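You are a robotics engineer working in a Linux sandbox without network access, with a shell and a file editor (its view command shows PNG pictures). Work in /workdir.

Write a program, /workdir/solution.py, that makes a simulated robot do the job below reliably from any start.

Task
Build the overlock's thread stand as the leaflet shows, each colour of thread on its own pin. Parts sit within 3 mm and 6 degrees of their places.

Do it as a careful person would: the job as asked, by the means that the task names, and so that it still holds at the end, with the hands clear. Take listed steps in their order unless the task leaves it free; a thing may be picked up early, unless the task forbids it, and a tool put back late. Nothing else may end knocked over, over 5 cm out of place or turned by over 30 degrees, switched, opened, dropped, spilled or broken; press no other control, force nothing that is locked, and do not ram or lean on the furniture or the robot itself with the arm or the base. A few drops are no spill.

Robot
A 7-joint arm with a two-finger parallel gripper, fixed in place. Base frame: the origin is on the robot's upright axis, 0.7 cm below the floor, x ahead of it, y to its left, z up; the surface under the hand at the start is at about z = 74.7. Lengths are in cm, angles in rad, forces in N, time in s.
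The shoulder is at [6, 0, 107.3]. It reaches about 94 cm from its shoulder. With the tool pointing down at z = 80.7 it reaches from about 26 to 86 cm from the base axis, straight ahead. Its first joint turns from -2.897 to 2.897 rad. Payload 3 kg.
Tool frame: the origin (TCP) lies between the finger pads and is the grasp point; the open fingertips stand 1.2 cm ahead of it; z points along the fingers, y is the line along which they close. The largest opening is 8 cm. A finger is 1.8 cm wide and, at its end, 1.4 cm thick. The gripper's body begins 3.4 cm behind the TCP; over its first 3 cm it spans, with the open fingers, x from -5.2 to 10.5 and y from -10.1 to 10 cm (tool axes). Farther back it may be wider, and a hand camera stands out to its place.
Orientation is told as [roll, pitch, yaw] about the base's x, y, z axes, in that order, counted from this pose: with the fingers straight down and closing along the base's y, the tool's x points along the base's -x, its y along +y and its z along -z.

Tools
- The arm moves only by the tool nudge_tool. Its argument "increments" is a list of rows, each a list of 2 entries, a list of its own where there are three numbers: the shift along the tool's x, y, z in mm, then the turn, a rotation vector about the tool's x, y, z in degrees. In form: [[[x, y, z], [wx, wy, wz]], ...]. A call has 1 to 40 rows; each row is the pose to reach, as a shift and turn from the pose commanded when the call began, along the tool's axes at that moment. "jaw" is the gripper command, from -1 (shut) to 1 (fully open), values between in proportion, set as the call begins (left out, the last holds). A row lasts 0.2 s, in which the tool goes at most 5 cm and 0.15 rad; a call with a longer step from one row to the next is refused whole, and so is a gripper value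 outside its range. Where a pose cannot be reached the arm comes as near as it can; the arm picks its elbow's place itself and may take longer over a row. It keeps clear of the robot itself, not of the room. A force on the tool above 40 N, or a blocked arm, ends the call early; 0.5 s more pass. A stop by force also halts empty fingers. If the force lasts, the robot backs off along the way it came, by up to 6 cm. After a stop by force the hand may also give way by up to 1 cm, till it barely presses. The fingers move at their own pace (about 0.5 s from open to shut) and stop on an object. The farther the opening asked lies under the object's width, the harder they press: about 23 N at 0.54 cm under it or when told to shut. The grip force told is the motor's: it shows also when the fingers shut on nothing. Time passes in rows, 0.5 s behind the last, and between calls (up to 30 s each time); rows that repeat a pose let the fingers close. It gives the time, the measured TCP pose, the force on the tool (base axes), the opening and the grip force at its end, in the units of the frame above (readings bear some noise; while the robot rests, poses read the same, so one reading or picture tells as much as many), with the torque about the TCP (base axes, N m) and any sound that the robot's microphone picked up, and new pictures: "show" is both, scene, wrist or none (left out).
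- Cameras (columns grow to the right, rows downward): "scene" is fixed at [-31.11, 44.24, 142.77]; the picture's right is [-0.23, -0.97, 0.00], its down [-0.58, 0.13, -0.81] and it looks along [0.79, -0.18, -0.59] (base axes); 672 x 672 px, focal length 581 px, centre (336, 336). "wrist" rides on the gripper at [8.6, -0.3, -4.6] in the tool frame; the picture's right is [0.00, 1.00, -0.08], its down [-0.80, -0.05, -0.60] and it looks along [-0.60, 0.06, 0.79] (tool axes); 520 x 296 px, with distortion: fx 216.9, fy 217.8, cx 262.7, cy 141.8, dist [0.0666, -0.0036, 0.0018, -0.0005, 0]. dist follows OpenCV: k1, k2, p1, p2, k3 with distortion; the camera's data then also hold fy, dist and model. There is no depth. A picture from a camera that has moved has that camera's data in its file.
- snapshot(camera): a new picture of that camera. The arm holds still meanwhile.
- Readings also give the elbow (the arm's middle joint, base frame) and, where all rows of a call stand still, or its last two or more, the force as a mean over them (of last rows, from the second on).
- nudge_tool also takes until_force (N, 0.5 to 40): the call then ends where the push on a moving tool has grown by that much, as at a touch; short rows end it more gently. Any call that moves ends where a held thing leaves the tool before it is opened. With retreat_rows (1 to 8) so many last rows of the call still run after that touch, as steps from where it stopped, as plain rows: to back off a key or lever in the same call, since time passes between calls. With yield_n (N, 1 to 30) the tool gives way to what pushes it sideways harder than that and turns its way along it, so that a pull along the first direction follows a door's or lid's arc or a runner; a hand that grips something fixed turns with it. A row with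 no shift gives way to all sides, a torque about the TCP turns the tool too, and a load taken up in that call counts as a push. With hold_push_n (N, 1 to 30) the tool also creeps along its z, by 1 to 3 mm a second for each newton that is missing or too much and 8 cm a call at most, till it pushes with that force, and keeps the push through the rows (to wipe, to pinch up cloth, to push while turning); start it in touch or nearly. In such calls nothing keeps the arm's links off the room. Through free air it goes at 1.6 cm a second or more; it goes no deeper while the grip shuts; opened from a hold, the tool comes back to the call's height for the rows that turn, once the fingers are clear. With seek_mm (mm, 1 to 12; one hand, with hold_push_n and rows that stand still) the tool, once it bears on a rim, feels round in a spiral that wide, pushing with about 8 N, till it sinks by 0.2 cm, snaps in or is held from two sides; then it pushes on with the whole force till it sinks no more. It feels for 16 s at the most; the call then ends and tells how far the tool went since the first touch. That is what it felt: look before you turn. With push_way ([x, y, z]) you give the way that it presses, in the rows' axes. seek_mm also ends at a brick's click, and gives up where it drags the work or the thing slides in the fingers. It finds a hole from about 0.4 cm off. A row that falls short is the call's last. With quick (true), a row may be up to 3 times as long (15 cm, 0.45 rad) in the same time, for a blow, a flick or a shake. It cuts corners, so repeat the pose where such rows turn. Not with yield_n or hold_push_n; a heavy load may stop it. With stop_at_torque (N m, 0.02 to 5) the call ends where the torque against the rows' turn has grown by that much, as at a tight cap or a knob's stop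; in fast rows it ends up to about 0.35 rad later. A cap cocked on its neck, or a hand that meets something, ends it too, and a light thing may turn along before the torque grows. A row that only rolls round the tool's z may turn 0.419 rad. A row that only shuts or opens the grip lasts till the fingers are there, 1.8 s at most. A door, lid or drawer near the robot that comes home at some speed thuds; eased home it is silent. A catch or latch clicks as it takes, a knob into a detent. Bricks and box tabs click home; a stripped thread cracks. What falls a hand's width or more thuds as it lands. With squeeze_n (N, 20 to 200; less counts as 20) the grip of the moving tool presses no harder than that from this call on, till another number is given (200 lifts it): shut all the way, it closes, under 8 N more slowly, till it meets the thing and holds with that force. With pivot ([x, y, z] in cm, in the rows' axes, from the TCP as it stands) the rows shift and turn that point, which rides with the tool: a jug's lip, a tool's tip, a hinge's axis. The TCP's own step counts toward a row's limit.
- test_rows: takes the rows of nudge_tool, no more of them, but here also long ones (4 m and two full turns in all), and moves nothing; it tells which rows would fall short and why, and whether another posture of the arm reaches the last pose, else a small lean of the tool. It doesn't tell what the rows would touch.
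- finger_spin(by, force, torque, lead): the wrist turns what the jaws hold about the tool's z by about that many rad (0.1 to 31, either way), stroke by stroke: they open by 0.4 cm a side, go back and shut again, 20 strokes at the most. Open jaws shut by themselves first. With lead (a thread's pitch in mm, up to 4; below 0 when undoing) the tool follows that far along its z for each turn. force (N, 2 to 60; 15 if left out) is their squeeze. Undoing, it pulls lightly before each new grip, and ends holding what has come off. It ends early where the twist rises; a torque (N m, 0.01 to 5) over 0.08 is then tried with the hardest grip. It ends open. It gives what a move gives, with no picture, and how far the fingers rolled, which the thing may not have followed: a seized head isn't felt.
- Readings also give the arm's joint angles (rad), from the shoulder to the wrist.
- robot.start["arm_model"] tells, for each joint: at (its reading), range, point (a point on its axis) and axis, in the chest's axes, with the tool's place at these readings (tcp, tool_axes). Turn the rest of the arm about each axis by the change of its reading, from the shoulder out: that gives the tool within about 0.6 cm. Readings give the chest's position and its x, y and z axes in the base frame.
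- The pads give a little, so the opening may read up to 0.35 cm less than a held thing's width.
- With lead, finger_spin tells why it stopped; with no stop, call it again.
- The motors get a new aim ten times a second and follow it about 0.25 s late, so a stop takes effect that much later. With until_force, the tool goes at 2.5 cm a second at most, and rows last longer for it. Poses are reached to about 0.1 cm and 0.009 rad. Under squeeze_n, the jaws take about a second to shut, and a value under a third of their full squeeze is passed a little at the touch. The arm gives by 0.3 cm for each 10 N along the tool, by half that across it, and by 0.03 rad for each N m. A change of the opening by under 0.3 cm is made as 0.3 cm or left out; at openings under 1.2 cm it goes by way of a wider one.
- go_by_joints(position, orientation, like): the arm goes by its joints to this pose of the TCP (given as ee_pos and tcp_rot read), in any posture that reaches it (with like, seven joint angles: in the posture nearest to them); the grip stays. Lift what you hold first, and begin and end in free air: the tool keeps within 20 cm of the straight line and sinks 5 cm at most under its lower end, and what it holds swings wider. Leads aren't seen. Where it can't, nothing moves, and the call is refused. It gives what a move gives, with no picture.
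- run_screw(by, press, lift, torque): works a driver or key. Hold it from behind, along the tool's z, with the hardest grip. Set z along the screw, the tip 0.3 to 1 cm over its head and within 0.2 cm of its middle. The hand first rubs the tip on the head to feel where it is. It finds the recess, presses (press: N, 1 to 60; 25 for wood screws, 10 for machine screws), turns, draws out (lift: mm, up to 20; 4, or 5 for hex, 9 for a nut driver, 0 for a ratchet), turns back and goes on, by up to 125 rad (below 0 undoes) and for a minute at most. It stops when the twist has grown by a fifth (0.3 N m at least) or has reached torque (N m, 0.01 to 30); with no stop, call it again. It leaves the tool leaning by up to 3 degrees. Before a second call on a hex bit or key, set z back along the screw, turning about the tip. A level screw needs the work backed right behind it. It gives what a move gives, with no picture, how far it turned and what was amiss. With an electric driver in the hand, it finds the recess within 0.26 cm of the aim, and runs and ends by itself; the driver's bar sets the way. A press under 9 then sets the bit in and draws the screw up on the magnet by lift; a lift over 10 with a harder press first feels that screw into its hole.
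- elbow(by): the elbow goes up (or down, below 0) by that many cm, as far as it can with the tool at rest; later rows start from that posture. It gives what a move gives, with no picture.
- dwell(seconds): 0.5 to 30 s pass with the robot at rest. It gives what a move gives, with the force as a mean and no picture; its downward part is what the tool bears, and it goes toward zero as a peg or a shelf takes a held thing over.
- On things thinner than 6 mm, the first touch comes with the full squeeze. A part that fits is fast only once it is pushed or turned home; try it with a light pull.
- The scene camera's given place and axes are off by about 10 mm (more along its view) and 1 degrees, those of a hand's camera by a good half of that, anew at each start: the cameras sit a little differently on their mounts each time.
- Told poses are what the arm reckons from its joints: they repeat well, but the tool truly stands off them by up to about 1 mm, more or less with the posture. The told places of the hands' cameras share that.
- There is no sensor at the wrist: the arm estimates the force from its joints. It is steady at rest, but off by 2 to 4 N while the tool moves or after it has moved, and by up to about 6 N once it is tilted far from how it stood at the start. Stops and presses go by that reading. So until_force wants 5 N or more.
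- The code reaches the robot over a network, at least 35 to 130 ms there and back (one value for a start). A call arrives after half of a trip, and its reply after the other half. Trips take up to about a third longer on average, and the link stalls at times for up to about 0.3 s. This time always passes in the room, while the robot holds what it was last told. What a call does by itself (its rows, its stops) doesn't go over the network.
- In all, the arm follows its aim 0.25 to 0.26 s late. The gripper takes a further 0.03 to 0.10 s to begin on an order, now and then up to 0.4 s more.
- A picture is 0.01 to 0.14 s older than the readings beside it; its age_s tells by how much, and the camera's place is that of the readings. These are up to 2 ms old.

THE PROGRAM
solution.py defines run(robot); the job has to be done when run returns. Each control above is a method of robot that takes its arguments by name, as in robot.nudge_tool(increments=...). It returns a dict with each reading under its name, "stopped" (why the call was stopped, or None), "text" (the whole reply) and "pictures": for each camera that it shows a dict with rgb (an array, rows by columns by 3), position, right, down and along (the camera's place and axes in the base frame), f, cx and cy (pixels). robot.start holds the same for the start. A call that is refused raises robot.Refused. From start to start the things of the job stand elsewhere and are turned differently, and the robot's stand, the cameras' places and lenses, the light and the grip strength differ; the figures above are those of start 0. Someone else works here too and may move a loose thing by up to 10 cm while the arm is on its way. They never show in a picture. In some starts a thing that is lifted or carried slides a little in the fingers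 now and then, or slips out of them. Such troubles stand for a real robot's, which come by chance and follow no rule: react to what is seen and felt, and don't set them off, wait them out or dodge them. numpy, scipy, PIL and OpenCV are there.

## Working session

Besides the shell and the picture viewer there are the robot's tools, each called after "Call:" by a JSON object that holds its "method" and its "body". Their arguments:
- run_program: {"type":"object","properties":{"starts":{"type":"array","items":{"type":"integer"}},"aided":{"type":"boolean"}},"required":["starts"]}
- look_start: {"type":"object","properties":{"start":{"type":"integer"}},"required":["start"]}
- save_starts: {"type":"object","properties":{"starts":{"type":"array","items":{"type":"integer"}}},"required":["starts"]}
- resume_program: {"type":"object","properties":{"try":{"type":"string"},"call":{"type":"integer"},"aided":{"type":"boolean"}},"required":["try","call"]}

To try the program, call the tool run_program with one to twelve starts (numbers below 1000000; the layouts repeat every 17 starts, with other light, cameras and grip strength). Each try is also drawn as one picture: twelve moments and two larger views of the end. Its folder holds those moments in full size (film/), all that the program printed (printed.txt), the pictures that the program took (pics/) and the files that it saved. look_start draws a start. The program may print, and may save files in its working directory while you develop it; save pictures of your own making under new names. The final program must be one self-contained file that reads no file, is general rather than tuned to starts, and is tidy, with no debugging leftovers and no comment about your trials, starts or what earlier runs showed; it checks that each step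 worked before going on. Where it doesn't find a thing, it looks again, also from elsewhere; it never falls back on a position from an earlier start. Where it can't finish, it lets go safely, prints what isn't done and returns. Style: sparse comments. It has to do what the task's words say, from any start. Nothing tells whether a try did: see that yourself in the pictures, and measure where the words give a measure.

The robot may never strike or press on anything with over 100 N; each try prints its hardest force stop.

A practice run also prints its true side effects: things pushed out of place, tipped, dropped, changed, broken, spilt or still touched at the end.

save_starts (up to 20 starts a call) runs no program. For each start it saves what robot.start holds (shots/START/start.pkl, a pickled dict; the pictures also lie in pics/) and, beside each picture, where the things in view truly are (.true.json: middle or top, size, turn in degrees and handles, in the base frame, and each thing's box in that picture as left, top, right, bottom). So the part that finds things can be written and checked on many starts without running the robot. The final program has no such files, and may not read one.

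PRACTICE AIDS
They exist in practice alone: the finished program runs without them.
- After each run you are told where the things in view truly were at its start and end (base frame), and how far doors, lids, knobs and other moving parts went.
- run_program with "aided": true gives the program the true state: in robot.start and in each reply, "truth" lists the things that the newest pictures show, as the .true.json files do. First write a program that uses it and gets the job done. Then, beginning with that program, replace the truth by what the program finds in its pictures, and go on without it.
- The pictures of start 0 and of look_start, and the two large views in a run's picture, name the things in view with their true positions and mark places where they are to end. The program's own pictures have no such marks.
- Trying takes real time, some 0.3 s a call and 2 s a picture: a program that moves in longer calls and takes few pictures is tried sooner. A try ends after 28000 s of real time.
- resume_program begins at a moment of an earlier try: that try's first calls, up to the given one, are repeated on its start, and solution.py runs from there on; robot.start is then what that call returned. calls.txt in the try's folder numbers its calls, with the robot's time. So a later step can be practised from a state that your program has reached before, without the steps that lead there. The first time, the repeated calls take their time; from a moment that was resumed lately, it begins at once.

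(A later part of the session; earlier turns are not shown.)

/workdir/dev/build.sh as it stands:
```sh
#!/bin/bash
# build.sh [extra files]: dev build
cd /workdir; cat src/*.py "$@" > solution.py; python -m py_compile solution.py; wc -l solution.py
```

Call:
{"method": "run_program", "body": {"starts": [102,103,104,105,106,107,108,109,110,111,112,113], "aided": false}}

```text
start 102: the program ran to its end; ended at 734 s after 395 calls; force stops 0; side effects: none; picture: runs/020_start102/film.png
truly, at the start (base frame, cm): thread stand base middle [63.0, 27.9, 78.6], turned -46.0 degrees; cone dish middle [34.7, 29.8, 75.2], turned 115.0 degrees; cone adapter middle [16.3, 41.1, 76.6], turned -134.0 degrees; overlock cone middle [82.5, 3.6, 79.2], turned 83.0 degrees; cone dish middle [28.4, 55.0, 75.2], turned -166.0 degrees; cone adapter middle [51.5, -7.1, 76.6], turned 103.0 degrees; overlock cone middle [45.3, 9.0, 79.2], turned -38.0 degrees; cone dish middle [39.5, 52.9, 75.2], turned 40.0 degrees; cone adapter middle [31.3, 18.3, 76.6], turned -42.0 degrees; overlock cone middle [73.9, -7.5, 79.2], turned -157.0 degrees; cone dish middle [24.8, 41.2, 75.2], turned 122.0 degrees; cone adapter middle [40.3, 42.9, 76.6], turned 16.0 degrees; overlock cone middle [60.7, 1.7, 79.2], turned -70.0 degrees; square mast middle [73.8, 8.0, 85.4], turned 31.0 degrees; thread guide arm middle [53.4, 20.3, 75.6], turned -33.0 degrees; mast block middle [73.8, 8.0, 76.0], turned -65.0 degrees
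truly, at the end (base frame, cm): thread stand base middle [63.0, 27.9, 78.6], turned -46.0 degrees; cone dish middle [54.2, 34.5, 76.5], turned 113.0 degrees; overlock cone middle [54.2, 34.4, 80.8], turned -112.0 degrees; cone dish middle [64.4, 24.0, 76.5], turned 163.0 degrees; overlock cone middle [59.3, 29.3, 80.8], turned -39.0 degrees; cone dish middle [69.5, 18.8, 76.5], turned -50.0 degrees; overlock cone middle [64.5, 23.9, 80.8], turned -128.0 degrees; cone dish middle [59.3, 29.3, 76.5], turned 122.0 degrees; overlock cone middle [69.6, 18.7, 80.8], turned -161.0 degrees; square mast middle [65.4, 30.3, 85.9], turned 134.0 degrees; thread guide arm middle [63.4, 28.3, 94.6], turned -46.0 degrees; mast block middle [73.7, 7.9, 76.0], turned -65.0 degrees
The leaflet shows: yellow, blue, red, white
The thread stand is built.

start 103: the program ran to its end; ended at 736 s after 401 calls; force stops 0; side effects: none; picture: runs/020_start103/film.png
truly, at the start (base frame, cm): thread stand base middle [52.6, 58.7, 79.4], turned -44.0 degrees; cone dish middle [21.6, 43.7, 75.4], turned 23.0 degrees; cone adapter middle [58.7, 38.4, 77.0], turned 172.0 degrees; overlock cone middle [71.5, 59.4, 80.0], turned 97.0 degrees; cone dish middle [33.4, 72.4, 75.4], turned -14.0 degrees; cone adapter middle [39.9, 32.9, 77.0], turned -155.0 degrees; overlock cone middle [44.9, 27.7, 80.0], turned -87.0 degrees; cone dish middle [30.9, 39.6, 75.4], turned 95.0 degrees; cone adapter middle [26.5, 50.1, 77.0], turned 28.0 degrees; overlock cone middle [68.2, 34.6, 80.0], turned -144.0 degrees; cone dish middle [19.9, 62.4, 75.4], turned 178.0 degrees; cone adapter middle [79.5, 25.2, 77.0], turned -52.0 degrees; overlock cone middle [58.5, 14.6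, 80.0], turned -92.0 degrees; square mast middle [77.1, 43.3, 87.2], turned -151.0 degrees; thread guide arm middle [43.6, 49.7, 76.0], turned -36.0 degrees; mast block middle [77.1, 43.3, 76.4], turned -65.0 degrees
truly, at the end (base frame, cm): thread stand base middle [52.6, 58.7, 79.4], turned -44.0 degrees; cone dish middle [42.2, 66.0, 76.9], turned 24.0 degrees; overlock cone middle [42.1, 66.0, 82.0], turned 98.0 degrees; cone dish middle [60.3, 48.4, 76.9], turned -13.0 degrees; overlock cone middle [48.4, 60.0, 82.0], turned -56.0 degrees; cone dish middle [48.2, 60.2, 76.9], turned 95.0 degrees; overlock cone middle [54.3, 54.3, 82.0], turned -37.0 degrees; cone dish middle [54.2, 54.3, 76.9], turned 179.0 degrees; overlock cone middle [60.4, 48.5, 82.0], turned -91.0 degrees; square mast middle [55.4, 61.5, 87.9], turned -134.0 degrees; thread guide arm middle [53.1, 59.1, 97.9], turned -44.0 degrees
The leaflet shows: yellow, blue, red, white
The thread stand is built.

start 104: the program ran to its end; ended at 938 s after 480 calls; force stops 0; side effects: none; picture: runs/020_start104/film.png
truly, at the start (base frame, cm): thread stand base middle [79.0, -7.0, 78.0], turned -86.0 degrees; cone dish middle [53.4, -26.8, 74.4], turned 180.0 degrees; cone adapter middle [77.5, 12.3, 75.9], turned -168.0 degrees; overlock cone middle [79.1, -44.8, 78.6], turned 144.0 degrees; cone dish middle [77.0, 19.1, 74.4], turned 76.0 degrees; cone adapter middle [49.2, -36.8, 75.9], turned 113.0 degrees; overlock cone middle [57.0, -50.7, 78.6], turned -109.0 degrees; cone dish middle [57.1, 20.7, 74.4], turned -88.0 degrees; cone adapter middle [56.9, -6.9, 75.9], turned -61.0 degrees; overlock cone middle [58.2, -36.5, 78.6], turned -81.0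 degrees; cone dish middle [54.9, 9.1, 74.4], turned 161.0 degrees; cone adapter middle [85.6, -27.7, 75.9], turned 159.0 degrees; overlock cone middle [45.1, -42.3, 78.6], turned -141.0 degrees; square mast middle [65.0, -31.3, 85.1], turned 107.0 degrees; thread guide arm middle [64.0, -7.0, 74.9], turned -104.0 degrees
truly, at the end (base frame, cm): thread stand base middle [79.0, -7.0, 78.0], turned -86.0 degrees; cone dish middle [76.9, -3.3, 75.8], turned -176.0 degrees; overlock cone middle [76.4, 4.4, 80.3], turned 89.0 degrees; cone dish middle [78.0, -18.6, 75.8], turned 20.0 degrees; overlock cone middle [76.9, -3.3, 80.3], turned 75.0 degrees; cone dish middle [77.4, -10.9, 75.8], turned -80.0 degrees; overlock cone middle [77.5, -10.9, 80.3], turned -121.0 degrees; cone dish middle [76.3, 4.4, 75.8], turned 165.0 degrees; overlock cone middle [78.0, -18.5, 80.3], turned -77.0 degrees; square mast middle [82.5, -6.7, 85.7], turned 4.0 degrees; thread guide arm middle [79.5, -6.9, 94.7], turned -86.0 degrees
The leaflet shows: yellow, red, blue, white
The dish is not where it should be.
The blue cone has slipped out.
The blue cone is not where it should be.
The thread stand is built.

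start 105: the program ran to its end; ended at 980 s after 502 calls; force stops 0; side effects: none; picture: runs/020_start105/film.png
truly, at the start (base frame, cm): thread stand base middle [54.3, 35.9, 77.4], turned -53.0 degrees; cone dish middle [20.4, 30.8, 73.7], turned 143.0 degrees; cone adapter middle [45.4, 9.0, 75.2], turned -119.0 degrees; overlock cone middle [68.5, 0.1, 77.9], turned 104.0 degrees; cone dish middle [34.6, 20.8, 73.7], turned 115.0 degrees; cone adapter middle [27.0, 43.3, 75.2], turned -40.0 degrees; overlock cone middle [55.3, -3.0, 77.9], turned 56.0 degrees; cone dish middle [37.4, 51.2, 73.7], turned 76.0 degrees; cone adapter middle [34.2, 35.5, 75.2], turned 178.0 degrees; overlock cone middle [74.5, -12.6, 77.9], turned -120.0 degrees; cone dish middle [11.6, 42.3, 73.7], turned -42.0 degrees; cone adapter middle [60.9, 2.4, 75.2], turned -29.0 degrees; overlock cone middle [41.8, 15.2, 77.9], turned 105.0 degrees; square mast middle [74.1, 17.6, 84.4], turned 43.0 degrees; thread guide arm middle [49.8, 20.4, 74.2], turned -44.0 degrees; mast block middle [74.1, 17.7, 74.6], turned -48.0 degrees
truly, at the end (base frame, cm): thread stand base middle [54.3, 35.9, 77.4], turned -53.0 degrees; cone dish middle [45.9, 43.9, 75.1], turned -59.0 degrees; overlock cone middle [46.0, 44.0, 79.7], turned 113.0 degrees; cone dish middle [59.9, 25.7, 75.1], turned 123.0 degrees; overlock cone middle [50.6, 37.8, 79.7], turned -27.0 degrees; cone dish middle [55.1, 31.7, 75.1], turned -171.0 degrees; overlock cone middle [55.3, 31.8, 79.7], turned 52.0 degrees; cone dish middle [50.6, 37.8, 75.1], turned -50.0 degrees; overlock cone middle [59.9, 25.7, 79.7], turned 113.0 degrees; square mast middle [57.1, 38.1, 85.0], turned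 37.0 degrees; thread guide arm middle [54.8, 36.2, 94.1], turned -53.0 degrees; leaflet middle [59.2, 60.8, 86.8], turned -52.0 degrees
The leaflet shows: yellow, blue, red, white
The adapter has slipped out.
The adapter is not where it should be.
The guide arm has slipped out.
The guide arm is not where it should be.
The guide arm has slipped out.
The guide arm is not where it should be.
The thread stand is built.

start 106: the program ran to its end; ended at 727 s after 394 calls; force stops 0; side effects: none; picture: runs/020_start106/film.png
truly, at the start (base frame, cm): thread stand base middle [45.9, 65.7, 77.5], turned -52.0 degrees; cone dish middle [23.4, 49.3, 73.9], turned 18.0 degrees; cone adapter middle [21.8, 60.7, 75.3], turned 173.0 degrees; overlock cone middle [64.3, 20.4, 78.0], turned -130.0 degrees; cone dish middle [13.6, 51.9, 73.9], turned 14.0 degrees; cone adapter middle [23.8, 66.0, 75.3], turned 45.0 degrees; overlock cone middle [56.0, 42.9, 78.0], turned 47.0 degrees; cone dish middle [5.0, 66.8, 73.9], turned 61.0 degrees; cone adapter middle [36.2, 44.2, 75.3], turned 14.0 degrees; overlock cone middle [59.8, 31.4, 78.0], turned -76.0 degrees; cone dish middle [25.8, 79.2, 73.9], turned 76.0 degrees; cone adapter middle [71.3, 47.2, 75.3], turned -142.0 degrees; overlock cone middle [49.3, 30.5, 78.0], turned 70.0 degrees; square mast middle [68.1, 56.7, 84.6], turned -14.0 degrees; thread guide arm middle [38.7, 52.3, 74.4], turned -27.0 degrees
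truly, at the end (base frame, cm): thread stand base middle [45.9, 65.7, 77.5], turned -52.0 degrees; cone dish middle [37.3, 73.6, 75.2], turned 11.0 degrees; overlock cone middle [37.4, 73.7, 79.8], turned -137.0 degrees; cone dish middle [42.0, 67.6, 75.2], turned 115.0 degrees; overlock cone middle [41.9, 67.6, 79.8], turned 97.0 degrees; cone dish middle [46.8, 61.6, 75.2], turned 18.0 degrees; overlock cone middle [46.7, 61.6, 79.8], turned -68.0 degrees; cone dish middle [51.5, 55.5, 75.2], turned 9.0 degrees; overlock cone middle [51.5, 55.5, 79.8], turned 34.0 degrees; square mast middle [48.7, 67.8, 85.2], turned -52.0 degrees; thread guide arm middle [46.3, 66.0, 94.3], turned -52.0 degrees
The leaflet shows: yellow, red, blue, white
The thread stand is built.

start 107: the program ran to its end; ended at 946 s after 487 calls; force stops 0; side effects: none; picture: runs/020_start107/film.png
truly, at the start (base frame, cm): thread stand base middle [70.3, 29.4, 78.0], turned -65.0 degrees; cone dish middle [51.2, 40.6, 74.2], turned 66.0 degrees; cone adapter middle [41.1, 52.8, 75.7], turned 165.0 degrees; overlock cone middle [86.3, -16.3, 78.6], turned -124.0 degrees; cone dish middle [34.9, 40.3, 74.2], turned -36.0 degrees; cone adapter middle [32.1, 51.3, 75.7], turned 90.0 degrees; overlock cone middle [43.3, 18.3, 78.6], turned -30.0 degrees; cone dish middle [40.2, 25.7, 74.2], turned 6.0 degrees; cone adapter middle [70.8, -0.1, 75.7], turned -26.0 degrees; overlock cone middle [90.4, 7.8, 78.6], turned 59.0 degrees; cone dish middle [54.9, 55.5, 74.2], turned -50.0 degrees; cone adapter middle [50.3, 32.4, 75.7], turned 17.0 degrees; overlock cone middle [58.5, -0.1, 78.6], turned 113.0 degrees; square mast middle [80.1, 5.3, 85.6], turned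 142.0 degrees; thread guide arm middle [61.6, 17.0, 74.7], turned -38.0 degrees; mast block middle [80.1, 5.3, 75.1], turned -38.0 degrees
truly, at the end (base frame, cm): thread stand base middle [70.3, 29.4, 78.0], turned -65.0 degrees; cone dish middle [70.3, 24.9, 75.6], turned 61.0 degrees; overlock cone middle [63.2, 39.7, 80.5], turned -118.0 degrees; cone dish middle [63.2, 39.6, 75.6], turned -41.0 degrees; overlock cone middle [66.8, 32.2, 80.5], turned -123.0 degrees; cone dish middle [73.7, 17.5, 75.6], turned 2.0 degrees; overlock cone middle [70.2, 24.9, 80.5], turned -156.0 degrees; cone dish middle [66.8, 32.2, 75.6], turned -55.0 degrees; overlock cone middle [73.8, 17.5, 80.5], turned 38.0 degrees; square mast middle [73.7, 31.0, 86.2], turned -65.0 degrees; thread guide arm middle [70.8, 29.6, 95.9], turned -65.0 degrees
The leaflet shows: yellow, blue, red, white
The yellow cone has slipped out.
The yellow cone is not where it should be.
The yellow cone has slipped out.
The yellow cone is not where it should be.
The thread stand is built.

start 108: the program ran to its end; ended at 852 s after 455 calls; force stops 0; side effects: none; picture: runs/020_start108/film.png
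truly, at the start (base frame, cm): thread stand base middle [51.8, 43.5, 78.9], turned -43.0 degrees; cone dish middle [20.7, 66.9, 75.2], turned -149.0 degrees; cone adapter middle [34.6, 17.5, 76.7], turned 26.0 degrees; overlock cone middle [25.6, 33.6, 79.5], turned -136.0 degrees; cone dish middle [5.8, 52.5, 75.2], turned -9.0 degrees; cone adapter middle [33.8, 46.0, 76.7], turned -4.0 degrees; overlock cone middle [44.6, 24.2, 79.5], turned -90.0 degrees; cone dish middle [28.2, 55.0, 75.2], turned 52.0 degrees; cone adapter middle [66.9, 4.7, 76.7], turned -140.0 degrees; overlock cone middle [58.3, 9.7, 79.5], turned -16.0 degrees; cone dish middle [40.5, 71.9, 75.2], turned 127.0 degrees; cone adapter middle [55.1, -1.5, 76.7], turned 63.0 degrees; overlock cone middle [73.7, 31.9, 79.5], turned 97.0 degrees; square mast middle [68.2, 21.8, 86.2], turned 65.0 degrees; thread guide arm middle [44.9, 34.0, 75.7], turned -31.0 degrees
truly, at the end (base frame, cm): thread stand base middle [51.8, 43.5, 78.9], turned -43.0 degrees; cone dish middle [53.4, 39.5, 76.6], turned -130.0 degrees; overlock cone middle [41.9, 50.3, 81.3], turned -133.0 degrees; cone dish middle [41.9, 50.4, 76.6], turned -7.0 degrees; overlock cone middle [47.7, 45.0, 81.3], turned -44.0 degrees; cone dish middle [47.7, 44.9, 76.6], turned 54.0 degrees; overlock cone middle [53.4, 39.5, 81.3], turned 15.0 degrees; cone dish middle [59.2, 34.0, 76.6], turned 24.0 degrees; overlock cone middle [59.1, 34.1, 81.3], turned 23.0 degrees; square mast middle [54.3, 46.2, 86.8], turned 137.0 degrees; thread guide arm middle [52.2, 44.0, 96.2], turned -43.0 degrees
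The leaflet shows: yellow, red, blue, white
The dish has slipped out.
Trying again, as the arm was held up.
The dish is not where it should be.
The yellow cone has slipped out.
The yellow cone is not where it should be.
The thread stand is built.

start 109: the program ran to its end; ended at 779 s after 416 calls; force stops 0; side effects: none; picture: runs/020_start109/film.png
truly, at the start (base frame, cm): thread stand base middle [41.6, 61.3, 79.3], turned -44.0 degrees; cone dish middle [19.9, 74.4, 75.4], turned -170.0 degrees; cone adapter middle [21.8, 46.6, 77.0], turned -76.0 degrees; overlock cone middle [39.8, 32.6, 79.9], turned -152.0 degrees; cone dish middle [6.0, 71.3, 75.4], turned 63.0 degrees; cone adapter middle [20.3, 37.7, 77.0], turned 177.0 degrees; overlock cone middle [54.9, 27.3, 79.9], turned -59.0 degrees; cone dish middle [2.1, 53.0, 75.4], turned -29.0 degrees; cone adapter middle [56.3, 18.2, 77.0], turned 65.0 degrees; overlock cone middle [33.1, 40.8, 79.9], turned 72.0 degrees; cone dish middle [13.5, 43.1, 75.4], turned 91.0 degrees; cone adapter middle [51.5, 37.5, 77.0], turned 101.0 degrees; overlock cone middle [73.0, 40.7, 79.9], turned -21.0 degrees; square mast middle [63.8, 48.4, 86.9], turned 124.0 degrees; thread guide arm middle [34.2, 50.8, 76.0], turned -41.0 degrees
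truly, at the end (base frame, cm): thread stand base middle [41.6, 61.3, 79.3], turned -44.0 degrees; cone dish middle [49.1, 51.3, 76.9], turned -168.0 degrees; overlock cone middle [31.3, 68.6, 81.8], turned -152.0 degrees; cone dish middle [43.2, 57.1, 76.9], turned 64.0 degrees; overlock cone middle [37.3, 62.9, 81.8], turned -43.0 degrees; cone dish middle [37.2, 62.8, 76.9], turned -28.0 degrees; overlock cone middle [43.2, 57.1, 81.8], turned 178.0 degrees; cone dish middle [31.3, 68.5, 76.9], turned 92.0 degrees; overlock cone middle [49.0, 51.5, 81.8], turned -20.0 degrees; square mast middle [44.3, 64.0, 87.5], turned 136.0 degrees; thread guide arm middle [42.0, 61.7, 97.2], turned -44.0 degrees; leaflet middle [38.4, 88.4, 87.4], turned -33.0 degrees
The leaflet shows: yellow, red, blue, white
The dish is not where it should be.
The thread stand is built.

start 110: the program ran to its end; ended at 1046 s after 551 calls; force stops 0; side effects: none; picture: runs/020_start110/film.png
truly, at the start (base frame, cm): thread stand base middle [55.8, 59.4, 78.4], turned -35.0 degrees; cone dish middle [5.3, 56.6, 74.6], turned 24.0 degrees; cone adapter middle [25.0, 73.9, 76.1], turned -92.0 degrees; overlock cone middle [78.7, 21.0, 79.0], turned 74.0 degrees; cone dish middle [33.3, 39.1, 74.6], turned -115.0 degrees; cone adapter middle [20.5, 44.2, 76.1], turned 77.0 degrees; overlock cone middle [72.3, 37.5, 79.0], turned 61.0 degrees; cone dish middle [34.3, 82.0, 74.6], turned 57.0 degrees; cone adapter middle [47.8, 29.2, 76.1], turned 17.0 degrees; overlock cone middle [65.5, 29.2, 79.0], turned 84.0 degrees; cone dish middle [16.6, 73.4, 74.6], turned 177.0 degrees; cone adapter middle [32.3, 67.0, 76.1], turned 18.0 degrees; overlock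 cone middle [61.2, 19.9, 79.0], turned -160.0 degrees; square mast middle [82.5, 49.7, 85.9], turned 108.0 degrees; thread guide arm middle [47.2, 46.0, 75.1], turned -42.0 degrees
truly, at the end (base frame, cm): thread stand base middle [55.8, 59.4, 78.4], turned -35.0 degrees; cone dish middle [51.4, 60.1, 76.0], turned 18.0 degrees; overlock cone middle [44.8, 64.9, 80.9], turned -52.0 degrees; cone dish middle [44.7, 64.8, 76.0], turned -121.0 degrees; overlock cone middle [51.3, 60.3, 80.9], turned -5.0 degrees; cone dish middle [64.7, 50.8, 76.0], turned 3.0 degrees; overlock cone middle [58.0, 55.4, 80.9], turned 79.0 degrees; cone dish middle [58.0, 55.5, 76.0], turned 173.0 degrees; overlock cone middle [64.8, 50.8, 80.9], turned 110.0 degrees; square mast middle [58.0, 62.5, 86.6], turned 145.0 degrees; thread guide arm middle [56.2, 59.9, 96.2], turned -35.0 degrees
The leaflet shows: yellow, red, blue, white
The adapter has slipped out.
The adapter is not where it should be.
The red cone is not where it should be.
The thread stand is built.

start 111: the program ran to its end; ended at 791 s after 410 calls; force stops 0; side effects: none; picture: runs/020_start111/film.png
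truly, at the start (base frame, cm): thread stand base middle [71.6, 24.7, 78.7], turned -43.0 degrees; cone dish middle [45.3, 51.3, 74.7], turned -78.0 degrees; cone adapter middle [47.4, 10.9, 76.4], turned -79.0 degrees; overlock cone middle [48.2, 4.2, 79.3], turned 58.0 degrees; cone dish middle [49.9, 43.5, 74.7], turned 117.0 degrees; cone adapter middle [74.0, 0.3, 76.4], turned 26.0 degrees; overlock cone middle [77.2, -27.3, 79.3], turned 80.0 degrees; cone dish middle [43.5, 37.9, 74.7], turned -97.0 degrees; cone adapter middle [65.7, -7.9, 76.4], turned -141.0 degrees; overlock cone middle [70.0, -12.5, 79.3], turned 160.0 degrees; cone dish middle [38.5, 19.6, 74.7], turned -62.0 degrees; cone adapter middle [72.4, -17.9, 76.4], turned 92.0 degrees; overlock cone middle [92.6, -8.0, 79.3], turned 143.0 degrees; square mast middle [86.5, 4.7, 86.4], turned -21.0 degrees; thread guide arm middle [58.9, 16.2, 75.3], turned -66.0 degrees
truly, at the end (base frame, cm): thread stand base middle [71.6, 24.7, 78.7], turned -43.0 degrees; cone dish middle [79.5, 14.7, 76.2], turned 176.0 degrees; cone adapter middle [67.2, 26.1, 78.3], turned 178.0 degrees; overlock cone middle [60.9, 31.8, 81.2], turned 60.0 degrees; cone dish middle [73.3, 20.3, 76.2], turned 120.0 degrees; overlock cone middle [67.1, 26.1, 81.2], turned 112.0 degrees; cone dish middle [67.1, 26.0, 76.2], turned -95.0 degrees; overlock cone middle [73.4, 20.4, 81.2], turned 159.0 degrees; cone dish middle [61.0, 31.7, 76.2], turned -64.0 degrees; overlock cone middle [79.4, 14.7, 81.2], turned 145.0 degrees; square mast middle [74.2, 27.6, 87.1], turned -43.0 degrees; thread guide arm middle [72.0, 25.2, 97.0], turned -43.0 degrees; leaflet middle [79.1, 52.8, 86.9], turned -56.0 degrees
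The leaflet shows: yellow, blue, red, white
The dish has slipped out.
The dish is not where it should be.
The thread stand is built.

start 112: the program ran to its end; ended at 753 s after 394 calls; force stops 0; side effects: none; picture: runs/020_start112/film.png
truly, at the start (base frame, cm): thread stand base middle [74.4, 23.8, 78.0], turned -66.0 degrees; cone dish middle [49.0, 38.6, 74.1], turned 131.0 degrees; cone adapter middle [40.7, 30.4, 75.7], turned 89.0 degrees; overlock cone middle [79.1, -9.7, 78.6], turned 100.0 degrees; cone dish middle [33.5, 44.8, 74.1], turned -34.0 degrees; cone adapter middle [78.2, 3.3, 75.7], turned -144.0 degrees; overlock cone middle [92.4, 19.6, 78.6], turned -99.0 degrees; cone dish middle [56.3, 46.7, 74.1], turned -40.0 degrees; cone adapter middle [55.4, 0.5, 75.7], turned -68.0 degrees; overlock cone middle [51.7, 14.5, 78.6], turned 34.0 degrees; cone dish middle [45.4, 23.9, 74.1], turned 116.0 degrees; cone adapter middle [89.4, -9.9, 75.7], turned -12.0 degrees; overlock cone middle [70.5, -12.9, 78.6], turned -130.0 degrees; square mast middle [90.4, 3.3, 85.6], turned 47.0 degrees; thread guide arm middle [62.7, 17.6, 74.6], turned -47.0 degrees
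truly, at the end (base frame, cm): thread stand base middle [74.4, 23.8, 78.0], turned -66.0 degrees; cone dish middle [74.2, 19.3, 75.6], turned -116.0 degrees; overlock cone middle [67.6, 34.4, 80.5], turned 93.0 degrees; cone dish middle [70.9, 26.8, 75.6], turned -40.0 degrees; overlock cone middle [70.9, 26.9, 80.5], turned 135.0 degrees; cone dish middle [77.5, 11.8, 75.6], turned -47.0 degrees; overlock cone middle [74.3, 19.3, 80.5], turned 28.0 degrees; cone dish middle [67.6, 34.4, 75.6], turned 110.0 degrees; overlock cone middle [77.5, 11.8, 80.5], turned -167.0 degrees; square mast middle [77.8, 25.4, 86.3], turned 114.0 degrees; thread guide arm middle [74.9, 24.1, 96.1], turned -66.0 degrees
The leaflet shows: yellow, red, blue, white
The thread stand is built.

start 113: the program ran to its end; ended at 780 s after 408 calls; force stops 0; side effects: none; picture: runs/020_start113/film.png
truly, at the start (base frame, cm): thread stand base middle [42.1, 52.3, 77.4], turned -21.0 degrees; cone dish middle [16.3, 50.8, 73.6], turned -20.0 degrees; cone adapter middle [9.5, 67.6, 75.1], turned -154.0 degrees; overlock cone middle [60.5, 8.3, 78.0], turned 156.0 degrees; cone dish middle [5.9, 56.5, 73.6], turned -99.0 degrees; cone adapter middle [20.4, 30.4, 75.1], turned 54.0 degrees; overlock cone middle [40.5, 16.9, 78.0], turned -89.0 degrees; cone dish middle [18.2, 71.5, 73.6], turned 139.0 degrees; cone adapter middle [25.8, 35.3, 75.1], turned -9.0 degrees; overlock cone middle [67.8, 42.4, 78.0], turned 145.0 degrees; cone dish middle [14.2, 40.0, 73.6], turned 12.0 degrees; cone adapter middle [34.8, 26.5, 75.1], turned -156.0 degrees; overlock cone middle [50.7, 21.0, 78.0], turned -115.0 degrees; square mast middle [60.1, 35.8,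 84.8], turned 124.0 degrees; thread guide arm middle [36.3, 38.2, 74.1], turned -38.0 degrees; mast block middle [60.1, 35.8, 74.5], turned -47.0 degrees
truly, at the end (base frame, cm): thread stand base middle [42.1, 52.3, 77.4], turned -21.0 degrees; cone dish middle [37.7, 51.9, 75.0], turned -26.0 degrees; overlock cone middle [30.1, 54.8, 79.8], turned -104.0 degrees; cone dish middle [45.2, 49.1, 75.0], turned -105.0 degrees; overlock cone middle [37.7, 52.0, 79.8], turned -95.0 degrees; cone dish middle [52.7, 46.3, 75.0], turned 28.0 degrees; overlock cone middle [45.1, 49.1, 79.8], turned 109.0 degrees; cone dish middle [30.1, 54.7, 75.0], turned 7.0 degrees; overlock cone middle [52.7, 46.3, 79.8], turned -121.0 degrees; square mast middle [43.4, 55.8, 85.4], turned -111.0 degrees; thread guide arm middle [42.3, 52.9, 94.9], turned -21.0 degrees; leaflet middle [40.5, 79.8, 86.1], turned -36.0 degrees
The leaflet shows: yellow, red, blue, white
The dish is not where it should be.
The thread stand is built.
```

View /workdir/runs/020_start105/film.png

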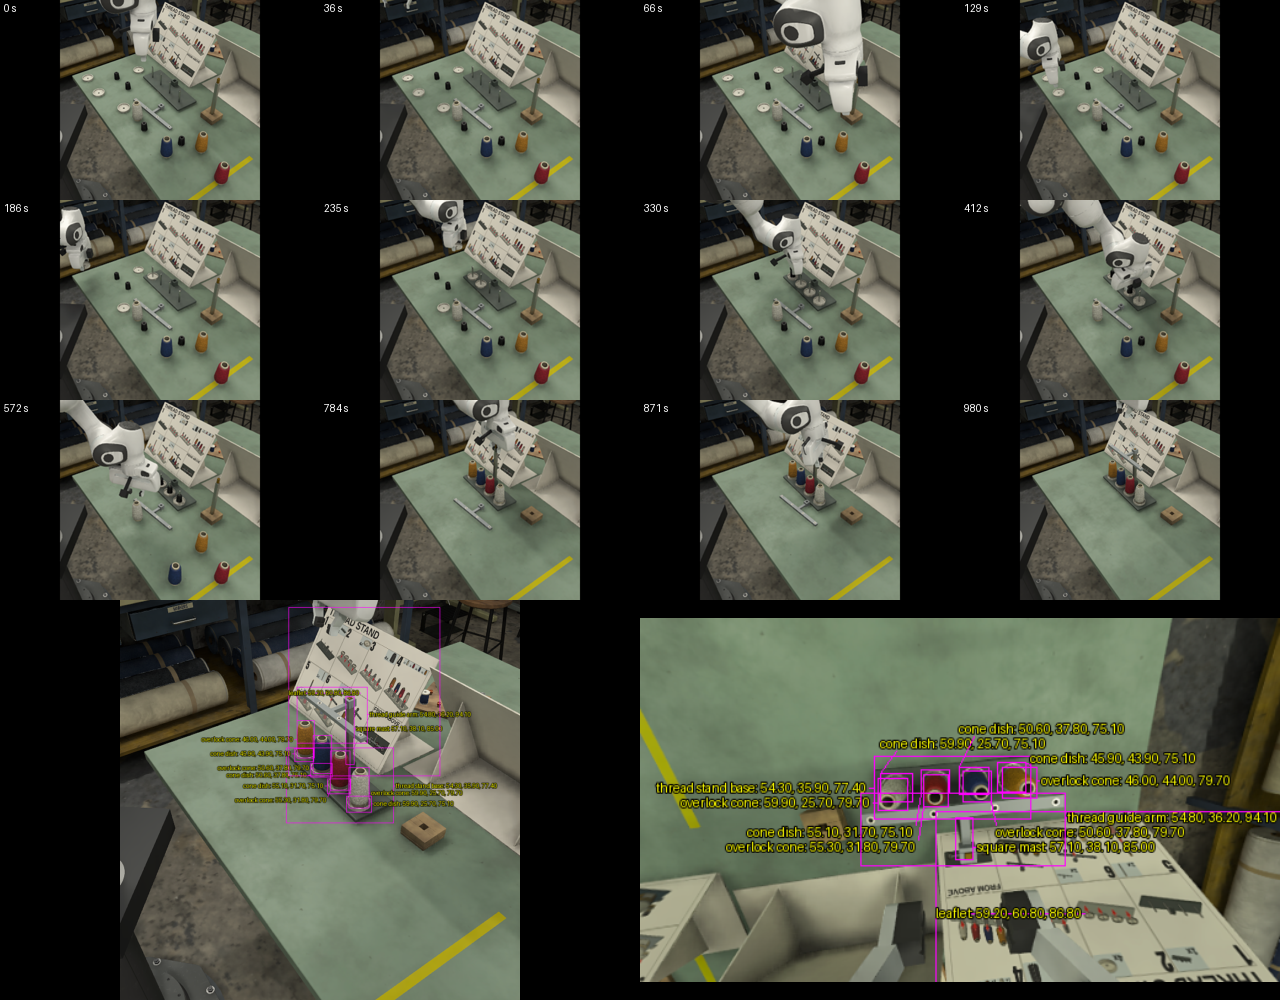

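```bash
cd /workdir; cp solution.py bak/solution_020.py; ls runs/020_start105 runs/020_start105/film; ls runs/020_start105/pics | wc -l; ls runs/020_start105/pics | tail -5
```

```text
runs/020_start105:
calls.txt
film
film.png
pics
printed.txt
solution.py

runs/020_start105/film:
00_0s.png
01_36s.png
02_66s.png
03_129s.png
04_186s.png
05_235s.png
06_330s.png
07_412s.png
08_572s.png
09_784s.png
10_871s.png
11_980s.png
230
547_wrist.png
551_wrist.json
551_wrist.png
553_wrist.json
553_wrist.png
```

```bash
cd /workdir; cat dev/phys1.py | tail -40; echo ------; cat dev/phys2.py; ls runs | tr '\n' ' '; grep -n "mast\|guide" runs/006_start0/printed.txt | cut -c1-200 | head -40
```

```text
            t=min(c,key=lambda t:np.linalg.norm(np.array(t['centre'][:2])-near[:2])); P('   ',tag,t['centre'],t['yaw'],t['tilt'],np.array(t['foot_top_z'])-z0,'tool',arm.pose[:3,3])
    def go(pose):
        q,c=arm.chain.postures(pose[None]); assert np.isfinite(c[0]); arm.swing(pose,q[0])
    def at(p,z): p=p.copy(); p[2,3]=z; return p
    def job(name,xy,h0,grip,width,target,seat,mouth,h1,high=104):
        g=tool_pose([*xy,z0+grip],h0)
        go(at(g,high)); arm.open(width+2.5); arm.line(shifted(g,UP*8)); pic('pre',name)
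        o=arm.line(g,1.5); st('at grasp',g,o); o=arm.line(g); st('again',g,o); pic('open')
        o=arm.rest(jaw=-1.0); st('shut',g,o); pic('shut',name)
        o=arm.line(shifted(g,UP*4),1); st('lift',None,o); pic('lifted',name)
        arm.line(at(g,high))
        p=tool_pose([*target[:2],z0+seat+grip],h1); go(at(p,high))
        a=shifted(p,UP*(mouth-seat+0.8)); arm.line(shifted(a,UP*4)); pic('over4',name); o=arm.line(a); st('over',a,o); o=arm.line(a); st('over2',a,o); o=arm.line(a); st('over3',a,o); pic('over',name)
        for k in range(4):
            d=blend(a,shifted(p,-UP*.4),(k+1)/4)
            o=arm.line(d,0.3,until_force=7); st('down',d,o)
            if arm.stopped: break
        pic('down',name)
        if name!='cone dish':
            o=arm.rest(6,hold_push_n=12); st('push12',p,o); pic('push',name)
            o=arm.rest(8,hold_push_n=28); st('push28',p,o); pic('push',name)
            o=arm.line(shifted(arm.pose,UP*.9),.3); st('relax',p,o)
            o=arm.line(shifted(arm.pose,UP*.5),.1,until_force=5); st('pull',p,o); pic('pull',name)
            o=arm.rest(8,hold_push_n=28); st('push28',p,o)
            o=arm.line(shifted(arm.pose,UP*.7),.3); st('relax',p,o)
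        o=arm.rest(jaw=min(1,(width+1.5)/4-1)); st('open',p,o); pic('released',name)
        arm.line(shifted(arm.pose,UP*7)); pic('after',name); arm.line(at(p,high))
    try:
        yb=yaw_of(base.pose); h=yb-np.pi/2
        pin=lambda i:base.world([*PINS[i],0])
        P('pin0',pin(0),'socket',base.world([*SOCKET,0]),s)
        job('cone dish',(34.7,29.8),np.pi,1.4,5.8*s,pin(0),1.3*s,8.4*s,h)
        job('cone adapter',(40.3,42.9),np.pi,4*s+.1,2.4*s,pin(0),1.7*s,8.4*s,h)
        job('overlock cone',(45.3,9.0),np.pi,7.5*s,4.1*s,pin(0),1.7*s,8.4*s,h)
        m=T('square mast')[0]
        job('square mast',m['centre'][:2],np.radians(m['yaw'])+np.pi,0.8+18.2*s,1.4*s,base.world([*SOCKET,0]),1.3*s-.8,4.2*s-.8,h,108)
        m=T('thread guide arm')[0]; gp=upright(m['centre'],np.radians(m['yaw']))@rigid((0,2.8*s,0))
        job('thread guide arm',gp[:2,3],np.radians(m['yaw'])-np.pi/2,1.5,2.1*s,base.world([*SOCKET,0]),20.5*s,22.5*s,h,108)
    finally:
        pickle.dump(log,open('log.pkl','wb'))
------
np.set_printoptions(precision=2,suppress=True,linewidth=170)
def run(robot):
    arm=Arm.__new__(Arm); arm.robot=robot; arm.note(robot.start); arm.aim=arm.pose
    def pic(tag):
        o=arm.follow([arm.aim],show='scene')
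        print(tag,arm.pose[:3,3],arm.force,[(t['centre'],t['tilt']) for t in o['truth'] if t['name'] in('square mast','thread guide arm')],'heard' in o['text'])
    for k in range(8):
        o=arm.follow([shifted(arm.aim,-UP*.13*i) for i in (1,2,3,3,3)]); arm.aim=shifted(arm.aim,-UP*.39); print(arm.force,o['stopped'],'heard' in o['text'])
        if arm.force[2]>31 or o['stopped']: break
    pic('pushed')
    arm.line(shifted(arm.aim,UP*.39*(k+1)+.3*UP),.1); arm.jaws(3.6); pic('open')
002_start14 003_start0 004_start0 005_start1 005_start12 005_start14 005_start5 005_start8 005_start9 006_start0 008_start17 009_start18 009_start19 009_start26 010_start19 011_start19 012_start19 013_start20 013_start22 013_start25 013_start29 013_start31 013_start32 014_start29 015_start29 016_start20 016_start21 016_start22 016_start23 016_start24 016_start25 016_start27 016_start29 017_start14 017_start26 017_start28 017_start30 017_start33 017_start34 017_start35 017_start36 018_start40 018_start41 018_start42 018_start43 018_start44 018_start45 018_start46 018_start47 018_start48 018_start49 018_start50 018_start51 019_start49 019_start50 019_start52 019_start53 019_start54 019_start55 019_start56 019_start57 020_start102 020_start103 020_start104 020_start105 020_start106 020_start107 020_start108 020_start109 020_start110 020_start111 020_start112 020_start113 
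```

```bash
cd /workdir; cat runs/020_start108/printed.txt; head -5 runs/020_start108/calls.txt; ls runs/020_start108/pics | head; python - <<'E'
import glob,cv2,numpy as np
ims=[]
for d in sorted(glob.glob('/workdir/runs/020_start*')):
    im=cv2.imread(sorted(glob.glob(d+'/film/11_*'))[0]); im=cv2.resize(im[0:400,136:636],(500,400)); cv2.putText(im,d[-3:],(5,390),0,.8,(0,255,255),2); ims.append(im)
cv2.imwrite('/workdir/pics/s.png',np.vstack([np.hstack(ims[i:i+4]) for i in (0,4,8)]))
E
```

```text
The leaflet shows: yellow, red, blue, white
The dish has slipped out.
Trying again, as the arm was held up.
The dish is not where it should be.
The yellow cone has slipped out.
The yellow cone is not where it should be.
The thread stand is built.
1 1.4 s nudge_tool
2 2.6 s nudge_tool
3 4.6 s go_by_joints
4 7.2 s go_by_joints
5 10.9 s nudge_tool
000_scene.json
000_scene.png
000_wrist.json
000_wrist.png
007_wrist.json
007_wrist.png
012_wrist.json
012_wrist.png
018_wrist.json
018_wrist.png
```

View /workdir/pics/s.png

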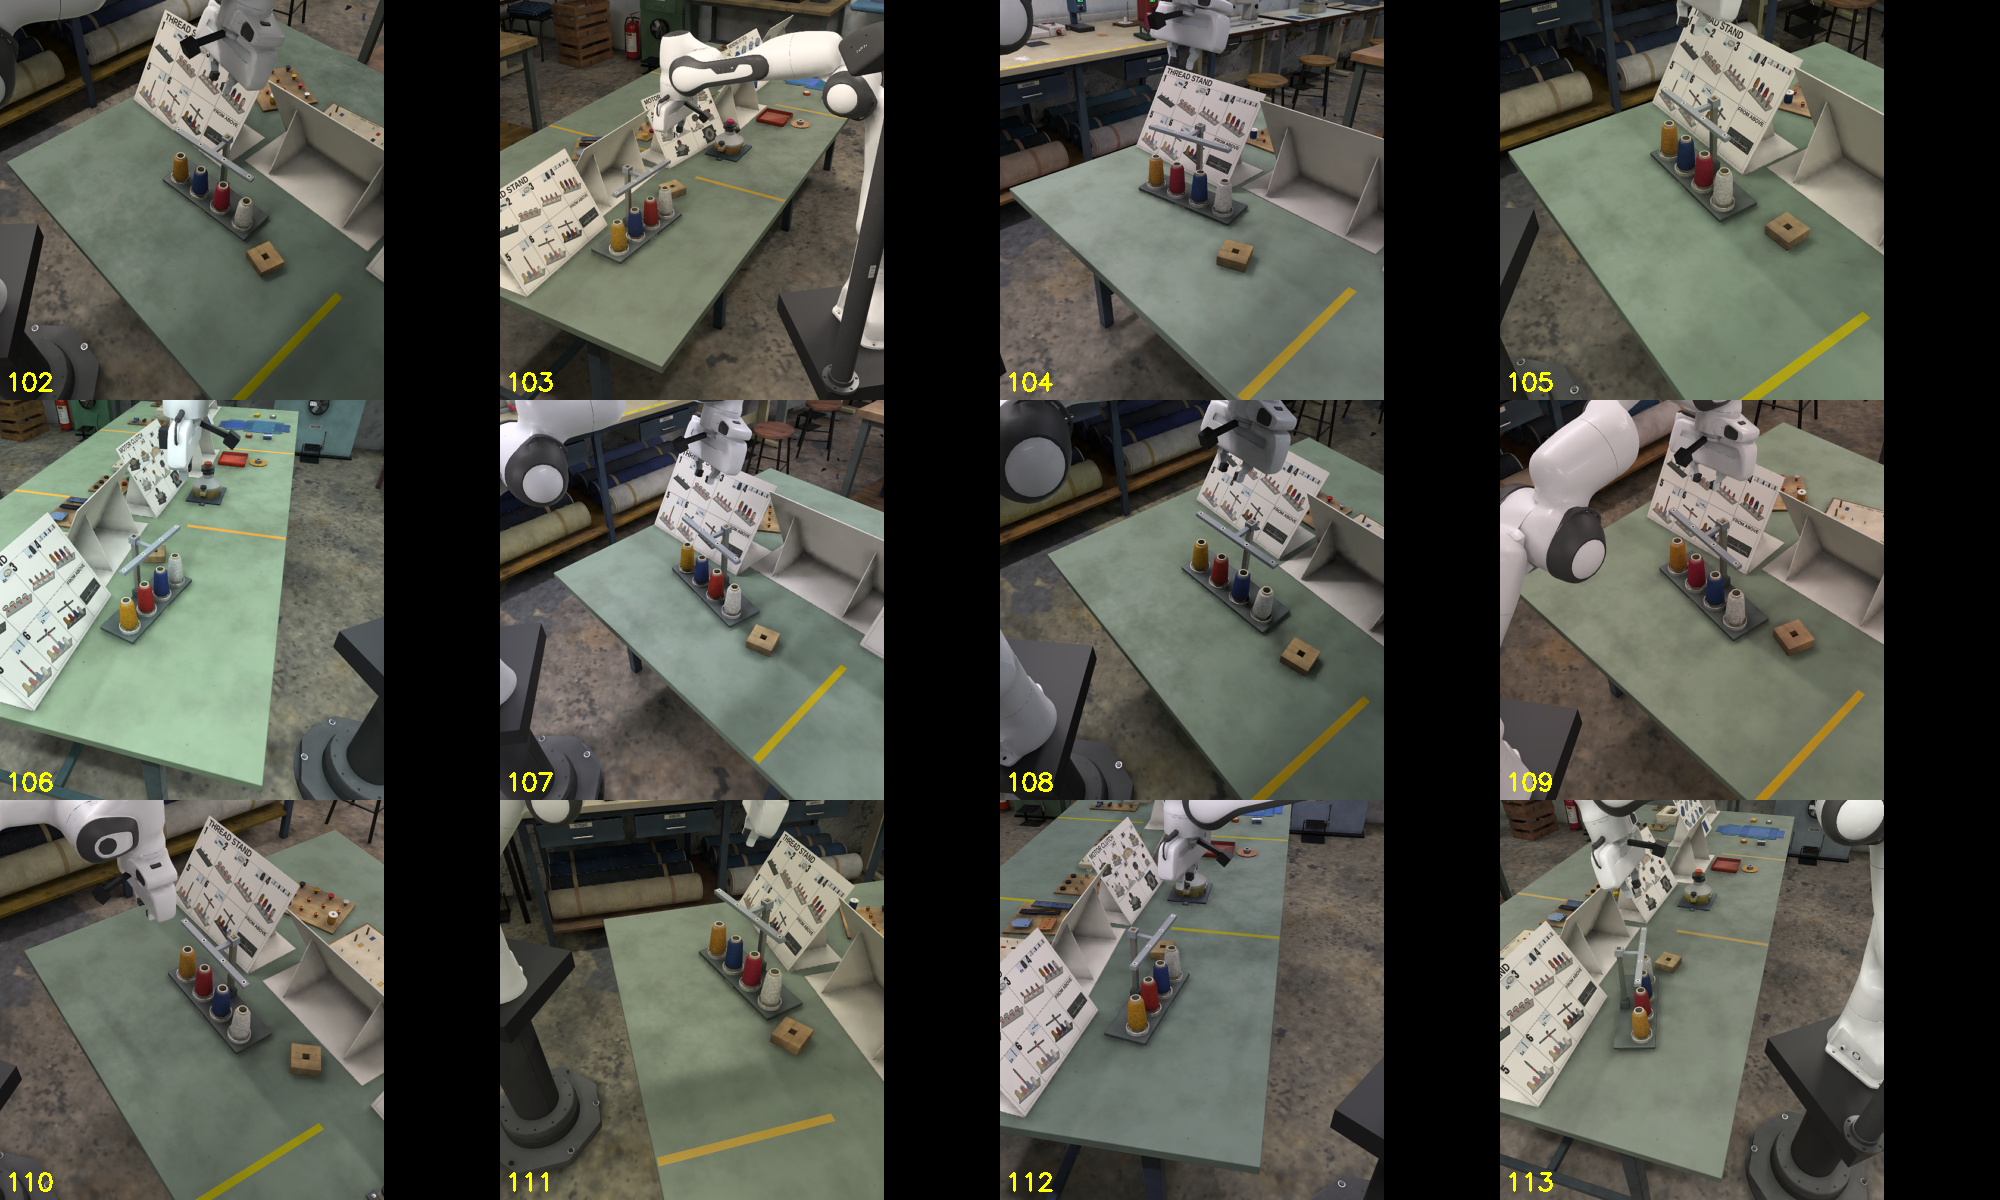

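```bash
cd /workdir; dev/build.sh dev/wrap.py; cat dev/ev.sh
```

```text
2003 solution.py
#!/bin/bash
# ev.sh RUN [pattern]: the notable events
grep -E "STOP|>> (DROP|SKIP|UNRE|SHOVE|TROUBLE|Try|Stop)|REFUS|found.*err|grip.*tilt|Error" /workdir/runs/$1/log.txt | grep -vE "TROUBLE dropped|grip .* -?0\.[01][0-9]* [0-4]\.[0-9] tilt" | sed -E 's/found (.*) \[.*\] ([0-9.]+) [0-9]+ \|/found \1 \2/; s/err \[ *-?0\.[01]?[0-9]? +-?0\.[01]?[0-9]? +-?0\.[01]?[0-9]? *\]/ok/' | grep -E "${2:-.}" | cut -c1-150
```

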